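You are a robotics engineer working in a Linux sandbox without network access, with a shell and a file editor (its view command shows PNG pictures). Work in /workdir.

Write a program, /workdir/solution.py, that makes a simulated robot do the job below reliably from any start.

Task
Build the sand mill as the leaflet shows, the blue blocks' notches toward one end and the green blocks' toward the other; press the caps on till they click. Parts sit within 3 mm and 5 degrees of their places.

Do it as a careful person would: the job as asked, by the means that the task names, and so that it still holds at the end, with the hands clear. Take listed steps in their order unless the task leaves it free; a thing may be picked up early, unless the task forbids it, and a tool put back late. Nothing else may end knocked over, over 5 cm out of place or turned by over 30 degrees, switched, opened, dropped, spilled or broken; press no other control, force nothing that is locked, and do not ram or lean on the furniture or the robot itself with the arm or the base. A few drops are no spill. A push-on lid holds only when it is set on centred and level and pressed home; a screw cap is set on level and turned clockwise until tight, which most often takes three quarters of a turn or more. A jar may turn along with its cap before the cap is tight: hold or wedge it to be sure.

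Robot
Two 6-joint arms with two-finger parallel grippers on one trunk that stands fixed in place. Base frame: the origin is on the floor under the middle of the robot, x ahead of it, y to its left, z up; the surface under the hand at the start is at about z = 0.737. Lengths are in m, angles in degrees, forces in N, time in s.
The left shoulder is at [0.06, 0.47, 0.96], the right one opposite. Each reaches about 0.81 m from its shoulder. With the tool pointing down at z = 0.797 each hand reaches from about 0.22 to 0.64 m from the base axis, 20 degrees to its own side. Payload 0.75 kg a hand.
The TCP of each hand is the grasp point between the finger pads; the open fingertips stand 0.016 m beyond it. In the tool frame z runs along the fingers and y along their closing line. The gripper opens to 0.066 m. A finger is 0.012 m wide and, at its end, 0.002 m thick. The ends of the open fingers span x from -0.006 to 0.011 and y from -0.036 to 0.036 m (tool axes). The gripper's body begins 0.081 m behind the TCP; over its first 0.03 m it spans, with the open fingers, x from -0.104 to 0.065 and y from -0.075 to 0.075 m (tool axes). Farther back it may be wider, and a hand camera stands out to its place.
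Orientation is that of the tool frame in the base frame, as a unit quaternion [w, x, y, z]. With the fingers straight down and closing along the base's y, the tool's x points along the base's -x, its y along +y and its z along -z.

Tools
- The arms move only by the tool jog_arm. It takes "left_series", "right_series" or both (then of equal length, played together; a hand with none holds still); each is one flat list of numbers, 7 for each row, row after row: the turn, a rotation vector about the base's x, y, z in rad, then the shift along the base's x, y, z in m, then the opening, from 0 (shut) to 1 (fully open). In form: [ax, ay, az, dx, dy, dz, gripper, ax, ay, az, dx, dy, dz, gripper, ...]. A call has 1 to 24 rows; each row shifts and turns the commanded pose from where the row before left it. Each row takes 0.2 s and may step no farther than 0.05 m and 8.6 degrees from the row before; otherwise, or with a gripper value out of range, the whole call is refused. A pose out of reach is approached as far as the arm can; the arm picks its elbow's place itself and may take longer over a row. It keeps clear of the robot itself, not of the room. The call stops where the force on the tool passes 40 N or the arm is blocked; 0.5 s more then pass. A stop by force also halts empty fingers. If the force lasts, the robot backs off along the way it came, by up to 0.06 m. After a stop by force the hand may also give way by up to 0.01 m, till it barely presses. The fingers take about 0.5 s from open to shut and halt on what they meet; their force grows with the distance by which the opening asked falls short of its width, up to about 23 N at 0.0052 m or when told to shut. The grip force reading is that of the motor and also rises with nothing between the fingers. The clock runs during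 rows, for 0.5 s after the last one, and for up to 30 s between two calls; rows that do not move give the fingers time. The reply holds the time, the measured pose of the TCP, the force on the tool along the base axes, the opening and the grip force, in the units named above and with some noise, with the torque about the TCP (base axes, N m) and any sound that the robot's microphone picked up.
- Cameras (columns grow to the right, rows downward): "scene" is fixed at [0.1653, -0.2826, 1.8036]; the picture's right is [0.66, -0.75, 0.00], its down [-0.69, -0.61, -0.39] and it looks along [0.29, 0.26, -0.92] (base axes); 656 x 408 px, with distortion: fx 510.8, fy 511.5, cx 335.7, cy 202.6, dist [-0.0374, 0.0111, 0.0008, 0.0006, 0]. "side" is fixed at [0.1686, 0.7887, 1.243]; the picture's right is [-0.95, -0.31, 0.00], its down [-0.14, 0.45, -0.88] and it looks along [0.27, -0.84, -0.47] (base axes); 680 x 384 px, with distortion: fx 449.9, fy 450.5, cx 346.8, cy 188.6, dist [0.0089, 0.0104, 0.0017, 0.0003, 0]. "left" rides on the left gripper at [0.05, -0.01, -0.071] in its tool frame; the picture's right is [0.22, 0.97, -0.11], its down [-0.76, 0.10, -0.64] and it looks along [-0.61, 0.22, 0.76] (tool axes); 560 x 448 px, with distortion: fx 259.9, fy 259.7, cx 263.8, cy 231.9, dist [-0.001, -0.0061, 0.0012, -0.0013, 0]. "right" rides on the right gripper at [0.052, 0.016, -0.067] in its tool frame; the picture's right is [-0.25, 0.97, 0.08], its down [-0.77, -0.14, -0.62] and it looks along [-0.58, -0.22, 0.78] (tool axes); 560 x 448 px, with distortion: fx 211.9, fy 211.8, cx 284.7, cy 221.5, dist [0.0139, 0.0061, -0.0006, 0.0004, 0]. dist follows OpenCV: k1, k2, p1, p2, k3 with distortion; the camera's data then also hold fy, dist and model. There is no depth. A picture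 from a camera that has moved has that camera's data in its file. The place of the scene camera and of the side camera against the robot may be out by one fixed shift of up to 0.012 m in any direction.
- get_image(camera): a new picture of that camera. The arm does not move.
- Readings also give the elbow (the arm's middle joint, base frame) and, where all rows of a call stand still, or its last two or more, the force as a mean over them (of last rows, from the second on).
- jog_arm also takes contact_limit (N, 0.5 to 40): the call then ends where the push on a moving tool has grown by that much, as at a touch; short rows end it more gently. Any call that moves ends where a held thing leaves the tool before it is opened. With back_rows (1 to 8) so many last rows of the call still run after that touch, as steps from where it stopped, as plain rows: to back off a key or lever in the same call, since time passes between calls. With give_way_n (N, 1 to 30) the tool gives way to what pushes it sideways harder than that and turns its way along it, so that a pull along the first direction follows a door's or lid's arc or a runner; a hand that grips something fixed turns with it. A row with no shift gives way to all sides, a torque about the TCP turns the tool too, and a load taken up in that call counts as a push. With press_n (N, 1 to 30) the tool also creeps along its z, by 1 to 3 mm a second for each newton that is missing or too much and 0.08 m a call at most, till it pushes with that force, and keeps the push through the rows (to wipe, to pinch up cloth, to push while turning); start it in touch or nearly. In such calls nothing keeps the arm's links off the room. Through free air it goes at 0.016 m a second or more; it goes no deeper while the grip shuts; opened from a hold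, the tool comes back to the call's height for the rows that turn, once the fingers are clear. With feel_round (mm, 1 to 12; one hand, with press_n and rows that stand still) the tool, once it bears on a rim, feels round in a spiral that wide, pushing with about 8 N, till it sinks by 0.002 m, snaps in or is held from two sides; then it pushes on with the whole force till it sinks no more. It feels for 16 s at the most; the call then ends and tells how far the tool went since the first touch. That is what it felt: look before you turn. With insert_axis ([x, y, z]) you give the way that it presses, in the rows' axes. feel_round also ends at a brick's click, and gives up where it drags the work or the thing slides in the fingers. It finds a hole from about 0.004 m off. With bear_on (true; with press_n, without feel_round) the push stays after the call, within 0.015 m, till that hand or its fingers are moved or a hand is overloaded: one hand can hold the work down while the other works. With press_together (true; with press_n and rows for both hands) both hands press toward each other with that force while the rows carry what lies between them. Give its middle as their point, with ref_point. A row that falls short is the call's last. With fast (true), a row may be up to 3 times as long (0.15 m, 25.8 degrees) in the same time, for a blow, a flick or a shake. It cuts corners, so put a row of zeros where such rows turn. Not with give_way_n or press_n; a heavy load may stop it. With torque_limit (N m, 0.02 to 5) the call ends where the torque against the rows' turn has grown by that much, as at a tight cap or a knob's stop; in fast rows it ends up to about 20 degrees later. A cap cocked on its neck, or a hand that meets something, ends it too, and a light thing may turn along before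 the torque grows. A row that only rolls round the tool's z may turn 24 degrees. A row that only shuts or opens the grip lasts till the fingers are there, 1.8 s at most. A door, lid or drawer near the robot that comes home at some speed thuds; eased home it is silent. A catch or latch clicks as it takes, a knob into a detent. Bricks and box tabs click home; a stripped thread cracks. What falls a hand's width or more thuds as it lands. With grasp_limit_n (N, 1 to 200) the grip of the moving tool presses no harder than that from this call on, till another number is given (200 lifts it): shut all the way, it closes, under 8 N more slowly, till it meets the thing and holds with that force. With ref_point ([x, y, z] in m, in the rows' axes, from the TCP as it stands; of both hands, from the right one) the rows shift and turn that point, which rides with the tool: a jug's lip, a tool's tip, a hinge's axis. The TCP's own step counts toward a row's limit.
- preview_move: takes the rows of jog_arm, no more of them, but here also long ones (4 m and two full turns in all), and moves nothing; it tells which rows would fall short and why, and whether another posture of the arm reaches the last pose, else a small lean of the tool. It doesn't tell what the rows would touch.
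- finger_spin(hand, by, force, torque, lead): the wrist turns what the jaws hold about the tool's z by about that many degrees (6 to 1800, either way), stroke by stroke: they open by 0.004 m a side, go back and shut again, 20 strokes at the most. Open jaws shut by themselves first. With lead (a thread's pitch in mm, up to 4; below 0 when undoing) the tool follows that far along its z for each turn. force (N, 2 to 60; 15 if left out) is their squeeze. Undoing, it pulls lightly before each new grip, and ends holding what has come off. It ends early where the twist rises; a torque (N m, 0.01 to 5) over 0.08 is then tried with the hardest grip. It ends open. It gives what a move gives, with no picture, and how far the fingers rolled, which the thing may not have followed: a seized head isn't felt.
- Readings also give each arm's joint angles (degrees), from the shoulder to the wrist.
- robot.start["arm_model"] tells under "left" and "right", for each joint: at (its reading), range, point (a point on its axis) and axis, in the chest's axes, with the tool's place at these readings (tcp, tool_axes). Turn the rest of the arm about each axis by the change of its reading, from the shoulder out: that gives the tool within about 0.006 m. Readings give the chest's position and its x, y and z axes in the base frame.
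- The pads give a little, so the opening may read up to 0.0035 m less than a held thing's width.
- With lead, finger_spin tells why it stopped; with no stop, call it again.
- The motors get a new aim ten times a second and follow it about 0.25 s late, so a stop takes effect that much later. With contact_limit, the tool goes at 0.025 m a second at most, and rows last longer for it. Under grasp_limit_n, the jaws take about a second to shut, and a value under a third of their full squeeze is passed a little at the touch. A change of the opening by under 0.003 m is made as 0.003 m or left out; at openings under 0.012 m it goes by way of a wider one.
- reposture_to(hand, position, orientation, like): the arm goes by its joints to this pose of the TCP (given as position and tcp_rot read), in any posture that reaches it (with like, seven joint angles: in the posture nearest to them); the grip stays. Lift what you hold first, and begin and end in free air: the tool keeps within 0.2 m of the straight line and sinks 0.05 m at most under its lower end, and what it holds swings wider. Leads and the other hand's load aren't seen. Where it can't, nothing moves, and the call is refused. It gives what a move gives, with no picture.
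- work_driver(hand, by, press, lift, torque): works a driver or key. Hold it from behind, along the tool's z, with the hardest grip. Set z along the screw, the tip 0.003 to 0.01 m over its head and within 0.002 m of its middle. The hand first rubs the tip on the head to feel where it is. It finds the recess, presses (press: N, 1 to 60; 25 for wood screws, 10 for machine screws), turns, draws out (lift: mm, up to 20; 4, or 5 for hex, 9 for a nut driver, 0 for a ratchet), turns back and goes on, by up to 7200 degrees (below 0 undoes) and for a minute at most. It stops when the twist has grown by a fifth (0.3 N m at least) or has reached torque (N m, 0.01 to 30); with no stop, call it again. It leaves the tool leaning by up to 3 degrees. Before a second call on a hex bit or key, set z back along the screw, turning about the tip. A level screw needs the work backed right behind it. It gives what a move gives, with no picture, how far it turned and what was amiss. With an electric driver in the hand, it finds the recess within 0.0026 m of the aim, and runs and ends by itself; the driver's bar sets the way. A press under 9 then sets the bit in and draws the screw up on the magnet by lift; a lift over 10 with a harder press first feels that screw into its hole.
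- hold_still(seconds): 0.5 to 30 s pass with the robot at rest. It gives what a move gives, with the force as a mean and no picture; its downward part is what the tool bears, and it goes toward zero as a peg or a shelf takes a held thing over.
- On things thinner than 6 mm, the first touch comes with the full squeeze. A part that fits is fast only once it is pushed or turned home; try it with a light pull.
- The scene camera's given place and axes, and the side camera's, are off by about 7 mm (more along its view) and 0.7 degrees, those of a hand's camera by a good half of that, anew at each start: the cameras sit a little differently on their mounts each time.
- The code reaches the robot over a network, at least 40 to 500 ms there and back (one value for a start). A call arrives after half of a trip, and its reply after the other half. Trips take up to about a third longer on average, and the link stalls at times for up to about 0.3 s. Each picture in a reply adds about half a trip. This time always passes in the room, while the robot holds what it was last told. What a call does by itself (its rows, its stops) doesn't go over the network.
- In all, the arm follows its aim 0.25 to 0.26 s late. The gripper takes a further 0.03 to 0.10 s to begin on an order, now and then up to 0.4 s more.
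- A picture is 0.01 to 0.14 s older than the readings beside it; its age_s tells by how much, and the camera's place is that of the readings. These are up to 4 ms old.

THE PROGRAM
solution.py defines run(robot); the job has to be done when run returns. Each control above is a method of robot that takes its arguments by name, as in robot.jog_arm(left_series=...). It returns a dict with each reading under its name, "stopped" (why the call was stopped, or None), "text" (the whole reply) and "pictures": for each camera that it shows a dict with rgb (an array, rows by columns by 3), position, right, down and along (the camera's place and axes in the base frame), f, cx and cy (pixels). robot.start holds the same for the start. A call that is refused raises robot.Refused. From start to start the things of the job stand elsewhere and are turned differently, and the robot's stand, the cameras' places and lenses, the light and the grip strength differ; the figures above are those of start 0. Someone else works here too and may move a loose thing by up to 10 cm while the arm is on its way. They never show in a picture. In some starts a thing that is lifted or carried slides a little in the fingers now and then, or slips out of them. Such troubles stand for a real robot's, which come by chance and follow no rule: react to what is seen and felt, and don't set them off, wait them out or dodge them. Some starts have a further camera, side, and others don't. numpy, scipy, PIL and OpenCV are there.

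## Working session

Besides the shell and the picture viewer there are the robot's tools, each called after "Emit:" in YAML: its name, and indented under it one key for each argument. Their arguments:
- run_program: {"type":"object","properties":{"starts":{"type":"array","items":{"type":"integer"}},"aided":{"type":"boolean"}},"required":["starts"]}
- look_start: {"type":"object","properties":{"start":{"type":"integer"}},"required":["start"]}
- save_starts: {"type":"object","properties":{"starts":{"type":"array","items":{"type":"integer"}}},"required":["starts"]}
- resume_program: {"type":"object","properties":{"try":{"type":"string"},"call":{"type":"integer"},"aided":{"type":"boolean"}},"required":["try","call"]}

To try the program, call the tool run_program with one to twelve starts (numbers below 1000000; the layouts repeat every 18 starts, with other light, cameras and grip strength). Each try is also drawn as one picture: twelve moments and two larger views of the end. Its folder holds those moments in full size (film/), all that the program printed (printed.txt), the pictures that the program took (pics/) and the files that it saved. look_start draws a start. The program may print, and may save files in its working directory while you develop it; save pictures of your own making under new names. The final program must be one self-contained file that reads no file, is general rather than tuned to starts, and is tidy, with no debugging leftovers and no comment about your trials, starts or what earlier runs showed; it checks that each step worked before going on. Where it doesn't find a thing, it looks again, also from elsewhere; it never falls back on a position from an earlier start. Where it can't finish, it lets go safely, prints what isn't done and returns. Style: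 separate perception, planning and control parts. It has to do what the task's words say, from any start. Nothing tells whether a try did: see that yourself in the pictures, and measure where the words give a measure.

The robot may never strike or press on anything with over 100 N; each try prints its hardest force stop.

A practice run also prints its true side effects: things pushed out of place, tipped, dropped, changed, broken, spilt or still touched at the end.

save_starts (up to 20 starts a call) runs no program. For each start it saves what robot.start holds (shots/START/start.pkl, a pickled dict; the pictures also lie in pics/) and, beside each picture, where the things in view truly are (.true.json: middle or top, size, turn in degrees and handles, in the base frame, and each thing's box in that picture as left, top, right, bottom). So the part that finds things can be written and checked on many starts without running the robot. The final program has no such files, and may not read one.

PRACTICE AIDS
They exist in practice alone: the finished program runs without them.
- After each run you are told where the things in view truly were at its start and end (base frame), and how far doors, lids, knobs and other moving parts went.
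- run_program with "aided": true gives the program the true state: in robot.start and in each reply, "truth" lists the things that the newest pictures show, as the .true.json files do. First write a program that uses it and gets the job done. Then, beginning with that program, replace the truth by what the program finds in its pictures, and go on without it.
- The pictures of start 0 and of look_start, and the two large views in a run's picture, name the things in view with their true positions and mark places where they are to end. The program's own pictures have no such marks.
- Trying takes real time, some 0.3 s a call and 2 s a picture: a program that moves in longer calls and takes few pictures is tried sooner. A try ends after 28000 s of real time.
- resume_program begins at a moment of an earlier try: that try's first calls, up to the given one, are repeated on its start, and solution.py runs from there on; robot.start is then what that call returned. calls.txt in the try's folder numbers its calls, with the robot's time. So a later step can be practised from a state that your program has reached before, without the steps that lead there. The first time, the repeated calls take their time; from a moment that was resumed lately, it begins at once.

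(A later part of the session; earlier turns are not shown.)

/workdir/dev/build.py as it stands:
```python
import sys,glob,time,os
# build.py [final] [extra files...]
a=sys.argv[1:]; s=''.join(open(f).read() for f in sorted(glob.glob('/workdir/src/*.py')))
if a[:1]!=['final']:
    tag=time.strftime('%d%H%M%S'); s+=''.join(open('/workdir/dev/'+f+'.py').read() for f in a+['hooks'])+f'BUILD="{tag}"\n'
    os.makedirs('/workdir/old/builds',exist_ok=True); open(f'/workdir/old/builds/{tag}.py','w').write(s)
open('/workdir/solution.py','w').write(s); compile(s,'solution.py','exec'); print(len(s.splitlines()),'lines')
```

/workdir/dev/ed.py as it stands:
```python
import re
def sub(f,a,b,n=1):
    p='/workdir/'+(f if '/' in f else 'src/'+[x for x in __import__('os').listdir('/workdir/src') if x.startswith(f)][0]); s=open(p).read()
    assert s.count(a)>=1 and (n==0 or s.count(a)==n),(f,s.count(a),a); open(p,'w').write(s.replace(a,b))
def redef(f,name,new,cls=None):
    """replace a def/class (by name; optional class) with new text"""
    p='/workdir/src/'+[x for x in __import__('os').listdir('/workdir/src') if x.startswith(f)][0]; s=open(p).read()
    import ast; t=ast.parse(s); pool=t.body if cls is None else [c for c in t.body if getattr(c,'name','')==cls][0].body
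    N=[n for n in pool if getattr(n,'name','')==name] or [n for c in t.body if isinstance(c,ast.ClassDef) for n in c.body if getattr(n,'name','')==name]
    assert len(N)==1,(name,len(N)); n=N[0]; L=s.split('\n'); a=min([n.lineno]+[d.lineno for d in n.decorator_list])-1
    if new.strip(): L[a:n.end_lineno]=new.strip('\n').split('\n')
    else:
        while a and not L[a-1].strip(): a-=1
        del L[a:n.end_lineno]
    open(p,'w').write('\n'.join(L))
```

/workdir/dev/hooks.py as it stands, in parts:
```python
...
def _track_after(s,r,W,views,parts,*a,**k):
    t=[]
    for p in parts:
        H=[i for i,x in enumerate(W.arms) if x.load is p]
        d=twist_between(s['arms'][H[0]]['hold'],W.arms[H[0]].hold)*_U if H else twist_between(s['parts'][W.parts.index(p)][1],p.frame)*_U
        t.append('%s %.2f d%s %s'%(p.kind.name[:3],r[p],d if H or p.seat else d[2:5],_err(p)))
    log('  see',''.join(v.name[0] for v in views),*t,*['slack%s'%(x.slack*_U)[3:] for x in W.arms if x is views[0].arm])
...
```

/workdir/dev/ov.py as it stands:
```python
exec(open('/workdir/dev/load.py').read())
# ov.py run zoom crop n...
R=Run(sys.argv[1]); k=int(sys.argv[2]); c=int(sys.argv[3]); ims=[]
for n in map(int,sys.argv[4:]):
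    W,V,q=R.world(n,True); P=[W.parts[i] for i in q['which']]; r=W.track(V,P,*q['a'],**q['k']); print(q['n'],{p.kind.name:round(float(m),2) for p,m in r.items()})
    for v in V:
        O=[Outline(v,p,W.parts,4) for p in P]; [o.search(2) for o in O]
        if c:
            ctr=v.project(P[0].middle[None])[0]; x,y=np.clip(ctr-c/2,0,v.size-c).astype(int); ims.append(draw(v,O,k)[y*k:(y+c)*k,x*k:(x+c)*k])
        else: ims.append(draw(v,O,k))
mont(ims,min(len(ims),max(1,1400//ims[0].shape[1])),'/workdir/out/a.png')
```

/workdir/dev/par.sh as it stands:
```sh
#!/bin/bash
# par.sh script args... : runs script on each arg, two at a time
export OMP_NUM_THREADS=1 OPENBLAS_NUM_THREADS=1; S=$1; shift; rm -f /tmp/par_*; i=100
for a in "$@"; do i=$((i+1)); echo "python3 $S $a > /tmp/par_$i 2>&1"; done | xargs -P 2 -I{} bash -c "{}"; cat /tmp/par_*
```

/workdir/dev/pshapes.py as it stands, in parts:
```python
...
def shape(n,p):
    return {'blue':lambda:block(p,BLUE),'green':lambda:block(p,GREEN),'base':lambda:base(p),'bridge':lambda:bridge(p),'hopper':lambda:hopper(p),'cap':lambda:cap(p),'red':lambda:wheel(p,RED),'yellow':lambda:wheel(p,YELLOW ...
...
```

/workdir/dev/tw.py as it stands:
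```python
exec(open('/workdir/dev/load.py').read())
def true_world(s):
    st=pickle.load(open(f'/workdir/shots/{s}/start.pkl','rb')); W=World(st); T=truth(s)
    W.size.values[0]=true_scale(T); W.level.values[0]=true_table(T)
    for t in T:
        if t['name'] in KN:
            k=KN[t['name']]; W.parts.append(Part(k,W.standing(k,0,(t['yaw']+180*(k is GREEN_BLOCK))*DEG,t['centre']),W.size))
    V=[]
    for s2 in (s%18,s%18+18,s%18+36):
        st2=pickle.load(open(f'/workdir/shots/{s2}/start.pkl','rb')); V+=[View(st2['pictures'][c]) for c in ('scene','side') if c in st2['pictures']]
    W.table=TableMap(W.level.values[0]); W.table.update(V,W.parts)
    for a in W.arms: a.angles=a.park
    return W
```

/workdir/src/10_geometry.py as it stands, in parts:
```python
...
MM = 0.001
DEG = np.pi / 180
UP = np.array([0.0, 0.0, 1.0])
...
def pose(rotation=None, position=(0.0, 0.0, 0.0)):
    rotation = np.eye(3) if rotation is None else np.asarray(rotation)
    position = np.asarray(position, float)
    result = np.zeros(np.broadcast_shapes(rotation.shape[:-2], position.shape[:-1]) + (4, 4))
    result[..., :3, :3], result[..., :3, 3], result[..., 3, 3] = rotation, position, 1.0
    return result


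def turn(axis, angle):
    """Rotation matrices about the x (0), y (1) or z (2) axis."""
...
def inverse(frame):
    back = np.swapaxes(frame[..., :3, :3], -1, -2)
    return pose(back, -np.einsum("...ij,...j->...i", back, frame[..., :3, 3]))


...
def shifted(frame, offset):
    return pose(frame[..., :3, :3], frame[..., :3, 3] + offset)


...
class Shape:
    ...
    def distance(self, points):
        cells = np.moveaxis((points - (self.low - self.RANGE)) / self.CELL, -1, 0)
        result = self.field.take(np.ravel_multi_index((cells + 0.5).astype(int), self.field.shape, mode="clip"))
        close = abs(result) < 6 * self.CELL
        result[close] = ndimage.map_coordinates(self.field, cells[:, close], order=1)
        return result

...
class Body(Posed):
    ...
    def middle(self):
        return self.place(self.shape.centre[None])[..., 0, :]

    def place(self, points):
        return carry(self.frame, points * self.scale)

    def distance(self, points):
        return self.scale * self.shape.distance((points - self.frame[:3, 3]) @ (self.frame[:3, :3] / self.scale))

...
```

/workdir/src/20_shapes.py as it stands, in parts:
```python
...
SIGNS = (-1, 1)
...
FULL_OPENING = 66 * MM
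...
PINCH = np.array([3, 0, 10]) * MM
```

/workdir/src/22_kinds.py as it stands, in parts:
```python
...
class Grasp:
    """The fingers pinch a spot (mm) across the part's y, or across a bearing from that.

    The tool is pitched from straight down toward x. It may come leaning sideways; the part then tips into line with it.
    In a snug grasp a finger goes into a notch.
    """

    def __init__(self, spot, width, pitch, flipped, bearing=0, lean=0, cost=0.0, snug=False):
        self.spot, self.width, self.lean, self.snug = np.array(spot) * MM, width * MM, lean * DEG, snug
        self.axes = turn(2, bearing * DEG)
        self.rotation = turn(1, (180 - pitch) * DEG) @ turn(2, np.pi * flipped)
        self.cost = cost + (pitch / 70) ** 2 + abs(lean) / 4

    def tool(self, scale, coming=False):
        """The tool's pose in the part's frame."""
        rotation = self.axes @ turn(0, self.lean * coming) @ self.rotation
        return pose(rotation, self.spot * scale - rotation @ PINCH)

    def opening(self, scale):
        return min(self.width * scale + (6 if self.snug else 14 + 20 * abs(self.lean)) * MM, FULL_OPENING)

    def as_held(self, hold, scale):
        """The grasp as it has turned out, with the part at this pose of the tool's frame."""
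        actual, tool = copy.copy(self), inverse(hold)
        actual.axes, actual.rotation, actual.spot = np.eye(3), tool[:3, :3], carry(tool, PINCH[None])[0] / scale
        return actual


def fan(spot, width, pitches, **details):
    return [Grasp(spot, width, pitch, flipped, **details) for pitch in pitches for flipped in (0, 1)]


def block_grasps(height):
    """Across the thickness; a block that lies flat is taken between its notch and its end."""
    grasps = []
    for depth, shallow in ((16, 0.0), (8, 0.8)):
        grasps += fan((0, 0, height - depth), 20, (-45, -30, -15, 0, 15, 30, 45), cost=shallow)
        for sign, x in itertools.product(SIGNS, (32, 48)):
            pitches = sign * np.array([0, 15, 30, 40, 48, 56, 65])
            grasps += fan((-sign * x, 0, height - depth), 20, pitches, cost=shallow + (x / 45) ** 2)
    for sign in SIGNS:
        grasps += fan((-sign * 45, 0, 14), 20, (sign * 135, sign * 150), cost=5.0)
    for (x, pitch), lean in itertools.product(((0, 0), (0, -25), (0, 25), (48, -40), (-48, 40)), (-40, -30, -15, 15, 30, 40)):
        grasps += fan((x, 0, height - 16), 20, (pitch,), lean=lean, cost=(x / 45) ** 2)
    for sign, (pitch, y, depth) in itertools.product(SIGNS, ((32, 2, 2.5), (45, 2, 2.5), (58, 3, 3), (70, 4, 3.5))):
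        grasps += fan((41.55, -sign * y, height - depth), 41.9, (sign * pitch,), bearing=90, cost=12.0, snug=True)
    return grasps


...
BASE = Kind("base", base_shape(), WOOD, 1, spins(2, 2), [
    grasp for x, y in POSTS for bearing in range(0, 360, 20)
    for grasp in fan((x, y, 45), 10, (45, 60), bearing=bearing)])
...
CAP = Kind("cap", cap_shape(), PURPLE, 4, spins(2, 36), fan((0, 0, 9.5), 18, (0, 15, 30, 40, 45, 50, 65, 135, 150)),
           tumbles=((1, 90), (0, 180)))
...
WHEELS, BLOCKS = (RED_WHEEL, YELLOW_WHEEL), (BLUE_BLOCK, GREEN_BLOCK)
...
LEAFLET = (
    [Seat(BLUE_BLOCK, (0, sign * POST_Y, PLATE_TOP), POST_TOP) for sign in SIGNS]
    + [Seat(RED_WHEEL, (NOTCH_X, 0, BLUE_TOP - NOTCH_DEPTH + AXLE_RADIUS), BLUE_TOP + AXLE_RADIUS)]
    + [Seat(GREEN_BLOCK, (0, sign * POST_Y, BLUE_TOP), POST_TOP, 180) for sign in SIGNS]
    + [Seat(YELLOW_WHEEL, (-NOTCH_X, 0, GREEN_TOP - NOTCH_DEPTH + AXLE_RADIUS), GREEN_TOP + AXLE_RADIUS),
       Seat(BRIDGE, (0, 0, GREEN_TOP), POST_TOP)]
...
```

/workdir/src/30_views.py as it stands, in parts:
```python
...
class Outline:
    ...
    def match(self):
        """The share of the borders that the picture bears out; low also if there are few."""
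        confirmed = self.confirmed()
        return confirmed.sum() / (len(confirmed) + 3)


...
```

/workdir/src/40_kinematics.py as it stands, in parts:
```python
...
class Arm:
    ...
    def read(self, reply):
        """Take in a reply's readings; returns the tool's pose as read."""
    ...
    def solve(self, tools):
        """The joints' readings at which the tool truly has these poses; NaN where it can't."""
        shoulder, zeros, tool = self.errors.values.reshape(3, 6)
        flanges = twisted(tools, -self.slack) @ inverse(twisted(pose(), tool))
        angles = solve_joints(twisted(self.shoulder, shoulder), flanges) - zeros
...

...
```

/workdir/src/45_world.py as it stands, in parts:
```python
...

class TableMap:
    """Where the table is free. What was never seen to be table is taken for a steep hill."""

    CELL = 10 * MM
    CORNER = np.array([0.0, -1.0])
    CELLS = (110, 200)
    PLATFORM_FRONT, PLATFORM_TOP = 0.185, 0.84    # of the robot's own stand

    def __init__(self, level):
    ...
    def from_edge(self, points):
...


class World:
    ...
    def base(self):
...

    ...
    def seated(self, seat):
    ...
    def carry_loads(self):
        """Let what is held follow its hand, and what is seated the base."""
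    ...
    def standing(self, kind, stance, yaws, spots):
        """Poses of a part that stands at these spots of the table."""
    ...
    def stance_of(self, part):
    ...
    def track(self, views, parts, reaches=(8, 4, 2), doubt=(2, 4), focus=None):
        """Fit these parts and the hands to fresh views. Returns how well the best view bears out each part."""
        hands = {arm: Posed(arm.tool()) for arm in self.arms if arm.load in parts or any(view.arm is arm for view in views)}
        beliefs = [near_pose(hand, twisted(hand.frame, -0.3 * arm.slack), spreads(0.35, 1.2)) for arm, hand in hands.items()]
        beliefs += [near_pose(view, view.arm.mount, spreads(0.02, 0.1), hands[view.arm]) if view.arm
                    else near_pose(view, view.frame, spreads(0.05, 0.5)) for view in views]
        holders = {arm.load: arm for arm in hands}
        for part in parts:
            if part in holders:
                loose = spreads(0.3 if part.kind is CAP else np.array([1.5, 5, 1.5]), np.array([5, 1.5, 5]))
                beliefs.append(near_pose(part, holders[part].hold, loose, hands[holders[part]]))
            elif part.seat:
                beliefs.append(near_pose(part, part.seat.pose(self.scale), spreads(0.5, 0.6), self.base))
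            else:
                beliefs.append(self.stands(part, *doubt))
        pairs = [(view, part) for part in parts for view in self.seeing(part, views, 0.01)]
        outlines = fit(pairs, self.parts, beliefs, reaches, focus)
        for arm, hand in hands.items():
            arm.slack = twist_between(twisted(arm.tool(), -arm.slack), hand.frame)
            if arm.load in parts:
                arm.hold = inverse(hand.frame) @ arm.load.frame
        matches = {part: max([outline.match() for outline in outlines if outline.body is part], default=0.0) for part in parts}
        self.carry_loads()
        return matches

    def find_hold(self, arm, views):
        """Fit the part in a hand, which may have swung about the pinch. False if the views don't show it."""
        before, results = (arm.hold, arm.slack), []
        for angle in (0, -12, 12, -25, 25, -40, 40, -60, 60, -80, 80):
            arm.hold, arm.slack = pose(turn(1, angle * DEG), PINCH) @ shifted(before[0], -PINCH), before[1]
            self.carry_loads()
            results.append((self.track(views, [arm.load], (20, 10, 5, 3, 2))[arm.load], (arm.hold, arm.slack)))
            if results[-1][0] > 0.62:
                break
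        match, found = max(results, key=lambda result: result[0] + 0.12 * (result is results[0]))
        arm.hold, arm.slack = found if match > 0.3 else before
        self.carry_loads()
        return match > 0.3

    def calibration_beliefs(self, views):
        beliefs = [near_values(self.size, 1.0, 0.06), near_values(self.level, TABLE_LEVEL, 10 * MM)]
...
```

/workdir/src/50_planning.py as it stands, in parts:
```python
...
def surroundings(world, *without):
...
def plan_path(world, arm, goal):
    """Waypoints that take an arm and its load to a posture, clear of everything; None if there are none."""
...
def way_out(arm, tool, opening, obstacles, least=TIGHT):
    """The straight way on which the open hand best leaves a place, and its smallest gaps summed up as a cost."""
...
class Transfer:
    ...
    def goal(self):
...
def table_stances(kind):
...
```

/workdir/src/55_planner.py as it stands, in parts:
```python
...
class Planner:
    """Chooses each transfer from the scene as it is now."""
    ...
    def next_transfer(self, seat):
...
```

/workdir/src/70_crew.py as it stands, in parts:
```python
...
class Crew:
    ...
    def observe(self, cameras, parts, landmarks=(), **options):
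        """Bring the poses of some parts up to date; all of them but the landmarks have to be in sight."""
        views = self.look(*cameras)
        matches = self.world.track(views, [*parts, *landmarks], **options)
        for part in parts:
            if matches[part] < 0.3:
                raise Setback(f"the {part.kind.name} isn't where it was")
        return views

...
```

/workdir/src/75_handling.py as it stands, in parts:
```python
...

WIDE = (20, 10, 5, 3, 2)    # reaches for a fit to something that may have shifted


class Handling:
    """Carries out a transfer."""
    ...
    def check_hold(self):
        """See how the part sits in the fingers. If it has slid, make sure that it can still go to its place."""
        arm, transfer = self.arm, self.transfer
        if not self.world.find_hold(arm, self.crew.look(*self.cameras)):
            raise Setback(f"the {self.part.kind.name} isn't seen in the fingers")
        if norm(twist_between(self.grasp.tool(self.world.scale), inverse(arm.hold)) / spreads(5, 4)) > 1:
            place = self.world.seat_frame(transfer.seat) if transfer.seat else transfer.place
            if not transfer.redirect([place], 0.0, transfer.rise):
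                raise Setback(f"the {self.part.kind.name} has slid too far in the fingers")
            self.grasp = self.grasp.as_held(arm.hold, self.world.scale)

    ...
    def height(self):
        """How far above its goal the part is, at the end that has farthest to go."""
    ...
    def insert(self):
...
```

```bash
cd /workdir && export OMP_NUM_THREADS=1 OPENBLAS_NUM_THREADS=1 && cat > /tmp/e.py <<'EOF'
import sys; sys.path.insert(0,'dev')
from ed import *
sub('45','''Returns how well the best view bears out each part."""''','''Returns how well each view of a part bears it out."""''')
sub('45','''        matches = {part: max([outline.match() for outline in outlines if outline.body is part], default=0.0) for part in parts}
''','''        matches = {part: [outline.match() for outline in outlines if outline.body is part and len(outline.points) > 8] or [0.0]
                   for part in parts}
''')
redef('45','find_hold','''
    def find_hold(self, arm, views):
        """Fit the part in a hand, which may have swung about the pinch. False if the views don't show it."""
        before, results = (arm.hold, arm.slack), []
        for angle in (0, -15, 15, -30, 30, -45, 45, -60, 60, -80, 80)[:1 if arm.load.kind in WHEELS + (CAP,) else None]:
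            arm.hold, arm.slack = pose(turn(1, angle * DEG), PINCH) @ shifted(before[0], -PINCH), before[1]
            self.carry_loads()
            results.append((self.track(views, [arm.load], WIDE)[arm.load], (arm.hold, arm.slack)))
            if min(results[-1][0]) > 0.55:
                break
        matches, found = max(results, key=lambda result: np.mean(result[0]) + 0.15 * (result is results[0]))
        arm.hold, arm.slack = found if max(matches) > 0.3 else before
        self.carry_loads()
        return max(matches) > 0.3
''')
sub('70','if matches[part] < 0.3','if max(matches[part]) < 0.3')
sub('75','''WIDE = (20, 10, 5, 3, 2)    # reaches for a fit to something that may have shifted


''','')
sub('45','''class TableMap:''','''WIDE = (20, 10, 5, 3, 2)    # reaches for a fit to something that may have shifted


class TableMap:''')
sub('dev/hooks.py',"'%s %.2f d%s %s'%(p.kind.name[:3],r[p],","'%s %s d%s %s'%(p.kind.name[:3],'/'.join('%d'%(100*m) for m in r[p]),")
sub('dev/ov.py',"round(float(m),2)","np.round(m,2)")
sub('22','''across the part's y, or across a bearing from that.

    The tool is pitched from straight down toward x.''','''across the y of the part's axes, which may be turned to a bearing and rolled.

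    The tool is pitched from straight down toward x.''')
sub('22','bearing=0, lean=0,','bearing=0, roll=0, lean=0,')
sub('22','self.axes = turn(2, bearing * DEG)','self.axes = turn(2, bearing * DEG) @ turn(0, roll * DEG)')
sub('22','''a block that lies flat is taken between its notch and its end."""''','''a block that lies flat is taken between its notch and its end, or across its height."""''')
sub('22','''    for sign, (pitch, y, depth) in itertools.product(SIGNS, ((32, 2, 2.5), (45, 2, 2.5), (58, 3, 3), (70, 4, 3.5))):
        grasps += fan((41.55, -sign * y, height - depth), 41.9, (sign * pitch,), bearing=90, cost=12.0, snug=True)
''','''    in_notch = (32, 2, 2.5), (45, 2, 2.5), (58, 3, 3), (70, 4, 3.5), (90, 5, 3.5), (110, 6, 3), (130, 7, 2.5)
    for sign, (pitch, y, depth) in itertools.product(SIGNS, in_notch):
        grasps += fan((41.55, -sign * y, height - depth), 41.9, (sign * pitch,), bearing=90, cost=12.0, snug=True)
    if height * MM < FULL_OPENING:
        for roll, x in itertools.product((-90, 90), (-45, 0, 45)):
            grasps += fan((x, -roll / 60, height / 2), height, (-45, -20, 0, 20, 45), roll=roll, cost=6.0 + abs(x) / 45)
''')
EOF
python3 /tmp/e.py; cat dev/t_notch.py; cat > dev/sim.py <<'EOF'
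exec(open('/workdir/dev/tw.py').read())
def desc(W,t):
    a=np.arccos(-(t.part.frame@t.symmetry@t.grasp.tool(W.scale))[2,2])/DEG; b=np.arccos(-(t.goal@t.grasp.tool(W.scale))[2,2])/DEG
    return '%s%s%s(%.0f %d>%d%s)'%('' if t.seat else '*',t.part.kind.name[:3],t.arm.name[0].upper(),t.cost,a,b,'s'*t.grasp.snug+'l'*bool(t.grasp.lean))
def do(W,t):
    a=t.arm; o=t.grasp.opening(W.scale); a.opening=o; G=t.grasp.tool(W.scale); f=desc(W,t)
    if plan_path(W,a,t.way_in[0]) is None: f+='!in'
    if t.part.kind is not BASE:
        t.part.frame=t.part.frame@t.symmetry; a.angles=a.solve(shifted(t.part.frame@t.grasp.tool(W.scale,True),t.lift*UP)); a.load=t.part; a.hold=inverse(G); a.opening=t.grasp.width
        if plan_path(W,a,a.solve(shifted(t.goal@G,t.rise*UP))) is None: f+='!carry'
    a.load=None; goal=t.goal; t.part.frame=goal if t.seat else t.place; t.part.seat=t.seat; t.part.fast|=bool(t.seat); t.part.stance=W.stance_of(t.part); W.carry_loads()
    way,_=way_out(a,goal@G,o,surroundings(W,t.grasp.snug and t.part)); a.angles=way[-1]; a.opening=o
    if plan_path(W,a,a.park) is None: f+='!out'
    a.angles=a.park; return f+('' if t.seat else 's%d'%t.part.stance)
def fill(W,P,seat,most=14):
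    out=[]
    for k in range(most):
        t=P.next_transfer(seat)
        if t is None: return out+['!FAIL']
        out.append(do(W,t))
        if t.seat: return out
    return out+['!LOOP']
def save(W): return [(p.frame,p.seat,p.fast,p.stance) for p in W.parts]
def restore(W,S):
    for p,x in zip(W.parts,S): p.frame,p.seat,p.fast,p.stance=x
def stages(s):
    """cached states before each seat is filled"""
    W=true_world(s); f='/workdir/out/stages%d.pkl'%s
    if not os.path.exists(f) or os.environ.get('FRESH'):
        P=Planner(W); S=[]; out=[]; t0=time.time()
        for seat in LEAFLET:
            while True:
                st=[(a,None if b is None else LEAFLET.index(b),c,d) for a,b,c,d in save(W)]
                t=P.next_transfer(seat); out.append(do(W,t))
                if t.seat: S.append((st,W.parts.index(t.part))); break
        print(s,*out,'t%d'%(time.time()-t0)); pickle.dump(S,open(f,'wb'))
    return W,[([(a,None if b is None else LEAFLET[b],c,d) for a,b,c,d in st],i) for st,i in pickle.load(open(f,'rb'))]
EOF
cat > dev/t_plan.py <<'EOF'
exec(open('/workdir/dev/sim.py').read())
os.environ['FRESH']='1'; stages(int(sys.argv[1]))
EOF
cat > dev/t_fall.py <<'EOF'
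exec(open('/workdir/dev/sim.py').read())
# SEATS=0,1 STANCES=1,2 N=4 t_fall.py layout
s=int(sys.argv[1]); W,S=stages(s)
def drop(k,seed):
    rng=np.random.default_rng([s,k,seed]); restore(W,S[k][0]); p=W.parts[S[k][1]]; a,b=p.frame[:3,3],W.base.frame[:3,3]
    sts=[int(x) for x in os.environ['STANCES'].split(',')] if os.environ.get('STANCES') else list(table_stances(p.kind)); p.stance=int(rng.choice(sts))
    while True:
        p.frame=W.standing(p.kind,p.stance,rng.uniform(0,6.283),a+(b-a)*rng.choice([0,rng.uniform()])+rng.normal(0,0.025,3))
        sk=p.place(p.shape.skin)
        if all(o.distance(sk).min()>0 and p.distance(o.place(o.shape.skin)).min()>0 for o in W.parts if o is not p) and W.table.from_edge(p.middle[None])[0]>0.01: return p
if __name__=='__main__':
  for k in map(int,os.environ['SEATS'].split(',')):
    for seed in range(int(os.environ.get('N',2))):
        p=drop(k,seed); P=Planner(W); P.siting_steps=0; t0=time.time()
        d='%d/%d/%d %s st%d %s gap%d:'%(s,k,seed,p.kind.name[:3],p.stance,(p.middle[:2]*1000).round(),1000*min(o.distance(p.place(p.shape.skin)).min() for o in W.parts if o is not p))
        print(d,*fill(W,P,LEAFLET[k]),*(fill(W,P,LEAFLET[k+1]) if k in(0,3) and not p.seat and W.seated(LEAFLET[k]) else []),'t%d'%(time.time()-t0),flush=True)
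EOF
python3 dev/t_notch.py; time bash dev/par.sh dev/t_plan.py 0 1 2 3 4 5 6 7 8 9 10 11 12 13 14 15 16 17
```

```text
exec(open('/workdir/dev/load.py').read())
sc=0.95; H=52
def reg(a,b):
    yy,zz=np.mgrid[-10:10:0.25,a:b:0.25]; return np.c_[np.full(yy.size,20.6),yy.ravel(),zz.ravel()]*MM*sc
wall=reg(H-12,H-3); floor=reg(H-25,H-10.8)
def ins(T,P):
    l=carry(inverse(T),P)/MM; e=16.05-l[:,2]; return (e>0)&(l[:,0]<7.8+0.2*e)&(l[:,0]>-1.9-0.363*e),e
for pitch in (32,45,58,70):
  R=[]
  for y in np.arange(0,12,0.5):
    for d in np.arange(-2,8,0.5):
        ar=[];ok=True
        for fl in (0,1):
            T=Grasp((41.55,-y,H-d),41.9,pitch,fl,bearing=90).tool(sc); m,e=ins(T,wall)
            ar.append(m.sum()/16*sc*sc); ok&=not ins(T,floor)[0].any() and e[m].max(initial=0)<12
        if ok: R.append((min(ar),y,d))
  print(pitch,np.array(sorted(R)[-2:]).tolist())
32 [[60.24187499999999, 1.5, 2.5], [60.24187499999999, 2.0, 2.5]]
45 [[63.00578124999999, 1.0, 2.5], [63.28781249999999, 0.5, 2.5]]
58 [[66.44656249999998, 3.0, 3.0], [68.13874999999999, 2.5, 3.0]]
70 [[69.83093749999999, 4.0, 3.5], [72.425625, 3.5, 3.5]]
0 *basL(3 60>60)s0 bluL(5 48>48) bluL(7 29>29) redR(4 6>4) greL(1 14>14) greL(8 40>40l) yelR(1 12>18) briR(2 0>0) capL(2 0>0) capL(3 15>15) capL(4 15>15) capL(4 29>29) hopR(1 14>14) t8
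1 *basR(1 45>45)s0 bluL(4 40>40) bluL(9 29>29) redR(4 6>9) greL(3 30>30) *greL(7 15>15)s0 greL(2 30>30) yelR(2 8>3) briR(2 0>0) capR(3 0>0) capL(5 15>15) capL(11 50>50) capL(10 50>50) hopR(1 14>14) t11
2 *basR(2 45>45)s0 bluR(8 30>30) *bluL(12 30>30)s0 bluL(3 56>56) redR(4 0>4) greL(2 48>48) *greL(10 29>29)s0 greR(2 30>30) yelR(2 7>12) briR(2 0>0) capL(8 50>50) capL(5 15>15) capR(9 15>15) capL(10 50>50) hopR(1 0>0) t11
3 *bluL(11 0>0)s0 bluL(5 56>56) *bluL(12 15>15)s0 bluL(5 56>56) redR(3 0>4) greL(3 29>29) *greL(9 30>30)s0 greL(2 29>29) yelR(1 6>1) briR(2 14>14) capR(4 15>15) capL(4 50>50) capL(4 29>29) capL(3 15>15) hopR(1 14>14) t11
4 *basL(5 45>45)s0 bluL(3 48>48) *bluL(10 14>14)s0 bluL(3 48>48) redR(4 6>4) greL(2 30>30) greL(3 40>40) yelR(2 7>17) briR(2 15>15) capL(3 0>0) capL(6 15>15) capL(9 50>50) capL(16 50>50) hopR(1 14>14) t7
5 *basR(1 45>45)s0 bluL(10 29>29) *bluR(14 15>15)s0 bluR(4 56>56) redR(3 0>4) greR(1 15>15) *greL(17 0>0l)s0 greL(2 40>40) yelR(1 8>18) briR(1 0>0) capL(3 15>15) capL(4 29>29) capL(5 40>40) capR(5 29>29) hopR(1 0>0) t12
6 *bluL(2 14>14)s0 *bluL(5 30>30)s0 *greL(3 0>0)s0 *basR(4 45>45)s0 *basR(1 45>45)s0 bluL(3 56>56) *bluL(9 0>0)s0 bluL(3 56>56) redR(4 0>11) greL(2 40>40) greL(1 15>15) yelR(1 8>3) briR(2 0>0) capL(4 50>50) capL(3 15>15) capL(3 15>15) capL(3 15>15) hopR(2 14>14) t18
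7 *bluL(2 0>0)s0 *basR(1 45>45)s0 *bluL(9 14>14)s0 bluL(3 48>48) *bluL(10 30>30)s0 bluL(3 48>48) redR(3 0>4) greL(1 14>14) *greR(7 30>30)s0 greR(1 0>0) yelR(1 8>18) briR(2 15>15) capL(2 0>0) capL(4 15>15) capL(5 15>15) capR(8 50>50) hopR(1 0>0) t17
8 *basR(1 45>45)s0 bluL(4 48>48) bluL(7 48>48) redR(3 0>4) greL(3 44>44) greL(2 30>30) yelR(1 7>12) briR(2 15>15) capL(5 50>50) capL(3 15>15) capL(6 45>45) capL(6 50>50) hopR(1 0>0) t9
9 *basR(2 45>45)s0 bluL(3 48>48) *bluR(18 14>14)s0 bluR(8 48>48) redR(3 0>11) greR(1 0>0) greR(3 14>14) yelR(1 1>6) briR(1 0>0) capL(3 50>50) capL(3 29>29) capL(3 15>15) capL(2 15>15) hopR(1 0>0) t11
10 *greR(7 29>29)s0 *capL(6 0>0)s0 *basR(1 45>45)s0 *bluL(10 0>0)s0 bluL(4 48>48) *bluL(11 15>15)s0 bluL(3 56>56) redR(3 0>4) greL(2 30>30) greL(2 40>40) yelR(1 8>18) briR(1 0>0) capL(2 0>0) capL(4 15>15) capL(5 15>15) capL(5 50>50) hopR(1 0>0) t16
11 *greL(2 14>14)s0 *greL(3 14>14)s0 *basR(5 45>45)s0 *bluL(9 0>0)s0 bluL(3 56>56) *bluL(9 0>0)s0 bluL(3 48>48) redR(2 0>4) greL(2 30>30) greL(7 44>44) yelR(1 8>18) briR(1 0>0) capL(3 15>15) capL(4 29>29) capL(4 29>29) capL(4 50>50) hopR(1 0>0) t14
12 *capL(3 0>0)s0 *basL(5 60>60)s0 bluL(4 56>56) bluL(4 56>56) redR(3 0>4) greL(1 14>14) greL(12 24>24l) yelR(1 8>18) briR(1 0>0) capL(2 0>0) capL(2 0>0) capL(2 15>15) capL(3 29>29) hopR(1 15>15) t11
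13 *greL(2 14>14)s0 *basR(1 45>45)s0 bluL(3 56>56) bluL(4 48>48) redR(3 0>5) greL(2 30>30) greL(10 40>40l) yelR(1 18>19) briR(2 15>15) capL(3 15>15) capL(5 29>30) capL(5 29>30) capL(5 50>50) hopR(1 0>0) t10
14 *basR(1 45>45)s0 bluR(13 40>40) *bluL(18 0>0l)s0 bluL(4 56>56) redR(2 0>4) greL(2 14>14) *greL(9 29>29)s0 greL(2 30>30) yelR(1 8>18) briR(1 0>0) capL(2 0>0) capL(2 15>15) capL(3 29>29) capL(4 50>50) hopR(1 0>0) t12
15 bluL(3 48>48) bluL(11 40>40l) redR(4 6>4) greR(3 0>0) greL(6 56>56) yelR(2 7>17) briR(2 0>0) capL(5 15>15) capR(6 15>15) capL(11 50>50) capL(12 45>45) hopR(1 0>0) t8
16 *basR(1 45>45)s0 bluL(3 48>48) *bluL(9 14>14)s0 bluL(3 56>56) redR(3 6>4) greL(2 0>0) greL(3 40>40) yelR(2 8>18) briR(5 29>29) capL(2 0>0) capL(4 15>15) capL(5 0>0) capL(9 50>50) hopR(1 0>0) t7
17 *greL(2 0>0)s0 *greL(3 30>30)s0 *basR(1 45>45)s0 bluL(5 30>30) *bluL(9 0>0)s0 bluL(3 56>56) redR(4 6>9) greL(2 29>29) greL(2 0>0) yelR(2 0>6) briR(2 0>0) capL(8 15>15) capL(5 15>15) capL(6 15>15) capL(10 50>50) hopR(1 0>0) t10
real	2m1.515s
user	3m36.813s
sys	0m9.676s
```

```bash
cd /workdir && export OMP_NUM_THREADS=1 OPENBLAS_NUM_THREADS=1 && sed -i 's/for pitch in (32,45,58,70)/for pitch in (90,110,130)/' dev/t_notch.py && python3 dev/t_notch.py; time SEATS=0,3 STANCES=1,2 N=2 bash dev/par.sh dev/t_fall.py 0 1 2 3 4 5 6 7 8 9
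```

```text
90 [[47.4940625, 5.0, 1.5], [50.08874999999999, 4.5, 1.5]]
110 [[24.2546875, 11.0, 2.5], [24.987968749999997, 9.0, 1.0]]
130 [[5.979062499999999, 11.5, -1.0], [7.502031249999999, 11.5, -0.5]]
0/0/0 blu st2 [268. 152.] gap12: bluL(8 29>29) *bluL(26 20>20s)s2 *bluL(23 31>58s)s0 bluL(4 48>48) t4
0/0/1 blu st2 [263. 167.] gap28: bluL(8 29>29) *bluL(18 0>0)s2 *bluL(24 31>58s)s0 bluL(4 48>48) t4
0/3/0 gre st2 [481. 226.] gap7: greL(8 40>40l) *greL(23 19>70s)s0 greL(2 30>30) t1
0/3/1 gre st2 [476. 334.] gap8: greL(8 40>40l) *greL(22 19>70s)s0 greL(2 30>30) t1
1/0/0 blu st1 [463.  91.] gap24: bluL(9 29>29) bluL(15 32>57s) t2
1/0/1 blu st2 [472. 139.] gap44: bluL(9 29>29) *bluL(32 19>70s)s0 bluL(3 48>48) t2
1/3/0 gre st1 [359. 159.] gap46: *greL(8 15>15)s0 greL(2 44>44) *greL(21 19>70s)s0 greL(2 30>30) t5
1/3/1 gre st1 [367. 166.] gap46: *greL(8 15>15)s0 greL(2 44>44) *greL(22 19>70s)s0 greL(2 30>30) t5
2/0/0 blu st2 [224.  54.] gap17: *bluL(12 30>30)s0 bluL(3 48>48) *bluL(25 20>20s)s2 *bluL(23 45>45s)s0 bluL(3 40>40) t5
2/0/1 blu st1 [271.  35.] gap2: *bluL(12 30>30)s0 bluL(3 48>48) *bluL(17 0>0)s1 *bluL(24 45>44s)s0 bluL(3 40>40) t5
2/3/0 gre st2 [416. 124.] gap18: greR(9 40>40) greL(15 19>70s) t1
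2/3/1 gre st2 [361. 169.] gap31: greR(9 40>40) greL(16 31>58s) t1
3/0/0 blu st2 [290. 251.] gap50: *bluL(11 15>15)s0 bluL(3 56>56) *bluL(16 20>20)s2 *bluL(24 45>45s)s0 bluL(5 56>56) t8
3/0/1 blu st1 [323. 245.] gap35: *bluL(11 15>15)s0 bluL(3 56>56) *bluL(16 0>0)s1 bluL(14 32>57s) t7
3/3/0 gre st1 [462. 212.] gap3: *greL(9 30>30)s0 greL(2 40>40) *capL(3 0>0)s0 *greL(22 19>70s)s0 greL(2 29>29) t11
3/3/1 gre st2 [380. 193.] gap34: *greL(9 30>30)s0 greL(2 40>40) *greL(22 31>58s)s0 greL(2 29>29) t5
4/0/0 blu st2 [383. 111.] gap4: *bluL(10 14>14)s0 bluL(3 56>56) *bluL(18 0>0)s2 *bluL(23 31>58s)s0 bluL(3 56>56) t6
4/0/1 blu st2 [363. 148.] gap20: *bluL(10 14>14)s0 bluL(3 56>56) *bluL(17 0>0)s2 *bluL(26 19>70s)s0 bluL(3 56>56) t6
4/3/0 gre st1 [475. 177.] gap46: greL(3 40>40) *greL(25 19>70s)s0 greL(2 44>44) t2
4/3/1 gre st1 [436. 110.] gap6: greL(3 40>40) *greL(25 0>0s)s1 greL(17 45>44s) t4
5/0/0 blu st2 [524.  44.] gap43: *bluL(14 0>0)s0 bluL(6 56>56) *bluR(30 31>58s)s0 bluR(5 40>40) t5
5/0/1 blu st2 [472.   7.] gap12: *bluL(15 0>0)s0 bluL(7 48>48) *bluR(34 19>70s)s0 bluL(7 40>40) t4
5/3/0 gre st2 [327.  21.] gap6: *greL(17 0>0l)s0 greL(2 30>30) *greL(22 45>45s)s0 greR(2 14>14) t4
5/3/1 gre st1 [266.  84.] gap32: *greL(17 0>0l)s0 greL(2 30>30) !FAIL t6
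6/0/0 blu st1 [380. 170.] gap20: *bluL(11 0>0)s0 bluL(4 48>48) bluL(16 32>57s) t3
6/0/1 blu st2 [396. 226.] gap8: *bluL(11 0>0)s0 bluL(4 48>48) *bluL(23 0>0)s2 *bluL(24 31>58s)s0 bluL(3 48>48) t5
6/3/0 gre st1 [419. 418.] gap0: greL(3 48>48) *capL(4 15>15)s0 *capL(5 15>15)s0 *capL(4 0>0)s0 !FAIL t17
6/3/1 gre st1 [438. 471.] gap51: greL(3 48>48) !FAIL t4
7/0/0 blu st2 [274. 297.] gap46: *bluL(10 30>30)s0 bluL(3 48>48) *bluL(22 45>45s)s0 bluL(3 48>48) t3
7/0/1 blu st2 [345. 279.] gap12: *bluL(10 30>30)s0 bluL(3 56>56) *bluL(23 31>58s)s0 bluL(3 48>48) t3
7/3/0 gre st2 [391. 292.] gap48: greR(9 0>0) *greL(20 45>45s)s0 greL(2 30>30) t2
7/3/1 gre st2 [416. 325.] gap48: greR(9 0>0) *greL(20 31>58s)s0 greL(2 30>30) t2
8/0/0 blu st2 [339.  77.] gap28: bluL(7 48>48) *bluL(22 45>45s)s0 bluL(3 56>56) t2
8/0/1 blu st1 [338. 126.] gap37: bluL(7 48>48) *bluL(16 0>0)s1 bluL(17 32>57s) t4
8/3/0 gre st2 [270.  95.] gap24: greL(4 44>44) !FAIL t7
8/3/1 gre st1 [306. 296.] gap49: greL(4 44>44) *greL(27 39>39s)s1 *greL(21 45>44s)s0 greL(2 30>30) t6
9/0/0 blu st1 [427.  89.] gap1: *bluR(15 14>14)s0 bluR(5 48>48) *bluL(17 0>0)s1 *bluL(32 32>57s)s0 bluR(10 48>48) t5
9/0/1 blu st2 [368. 136.] gap10: *bluR(15 14>14)s0 bluR(5 48>48) *bluL(17 0>0)s2 *bluL(36 31>58s)s0 bluR(16 48>48) t6
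9/3/0 gre st2 [475. -70.] gap29: greR(3 14>14) greL(16 31>58s) t1
9/3/1 gre st2 [514. -98.] gap53: greR(3 14>14) *greR(33 20>20s)s2 greR(14 45>45s) t4
real	1m46.665s
user	3m10.589s
sys	0m14.703s
```

```bash
cd /workdir && export OMP_NUM_THREADS=1 OPENBLAS_NUM_THREADS=1 && cat > /tmp/e.py <<'EOF'
import sys; sys.path.insert(0,'dev')
from ed import *
sub('22','(90, 5, 3.5), (110, 6, 3), (130, 7, 2.5)','(90, 4.5, 1.5), (108, 8.5, 1)')
EOF
python3 /tmp/e.py; python3 dev/build.py
```

```text
2475 lines
```

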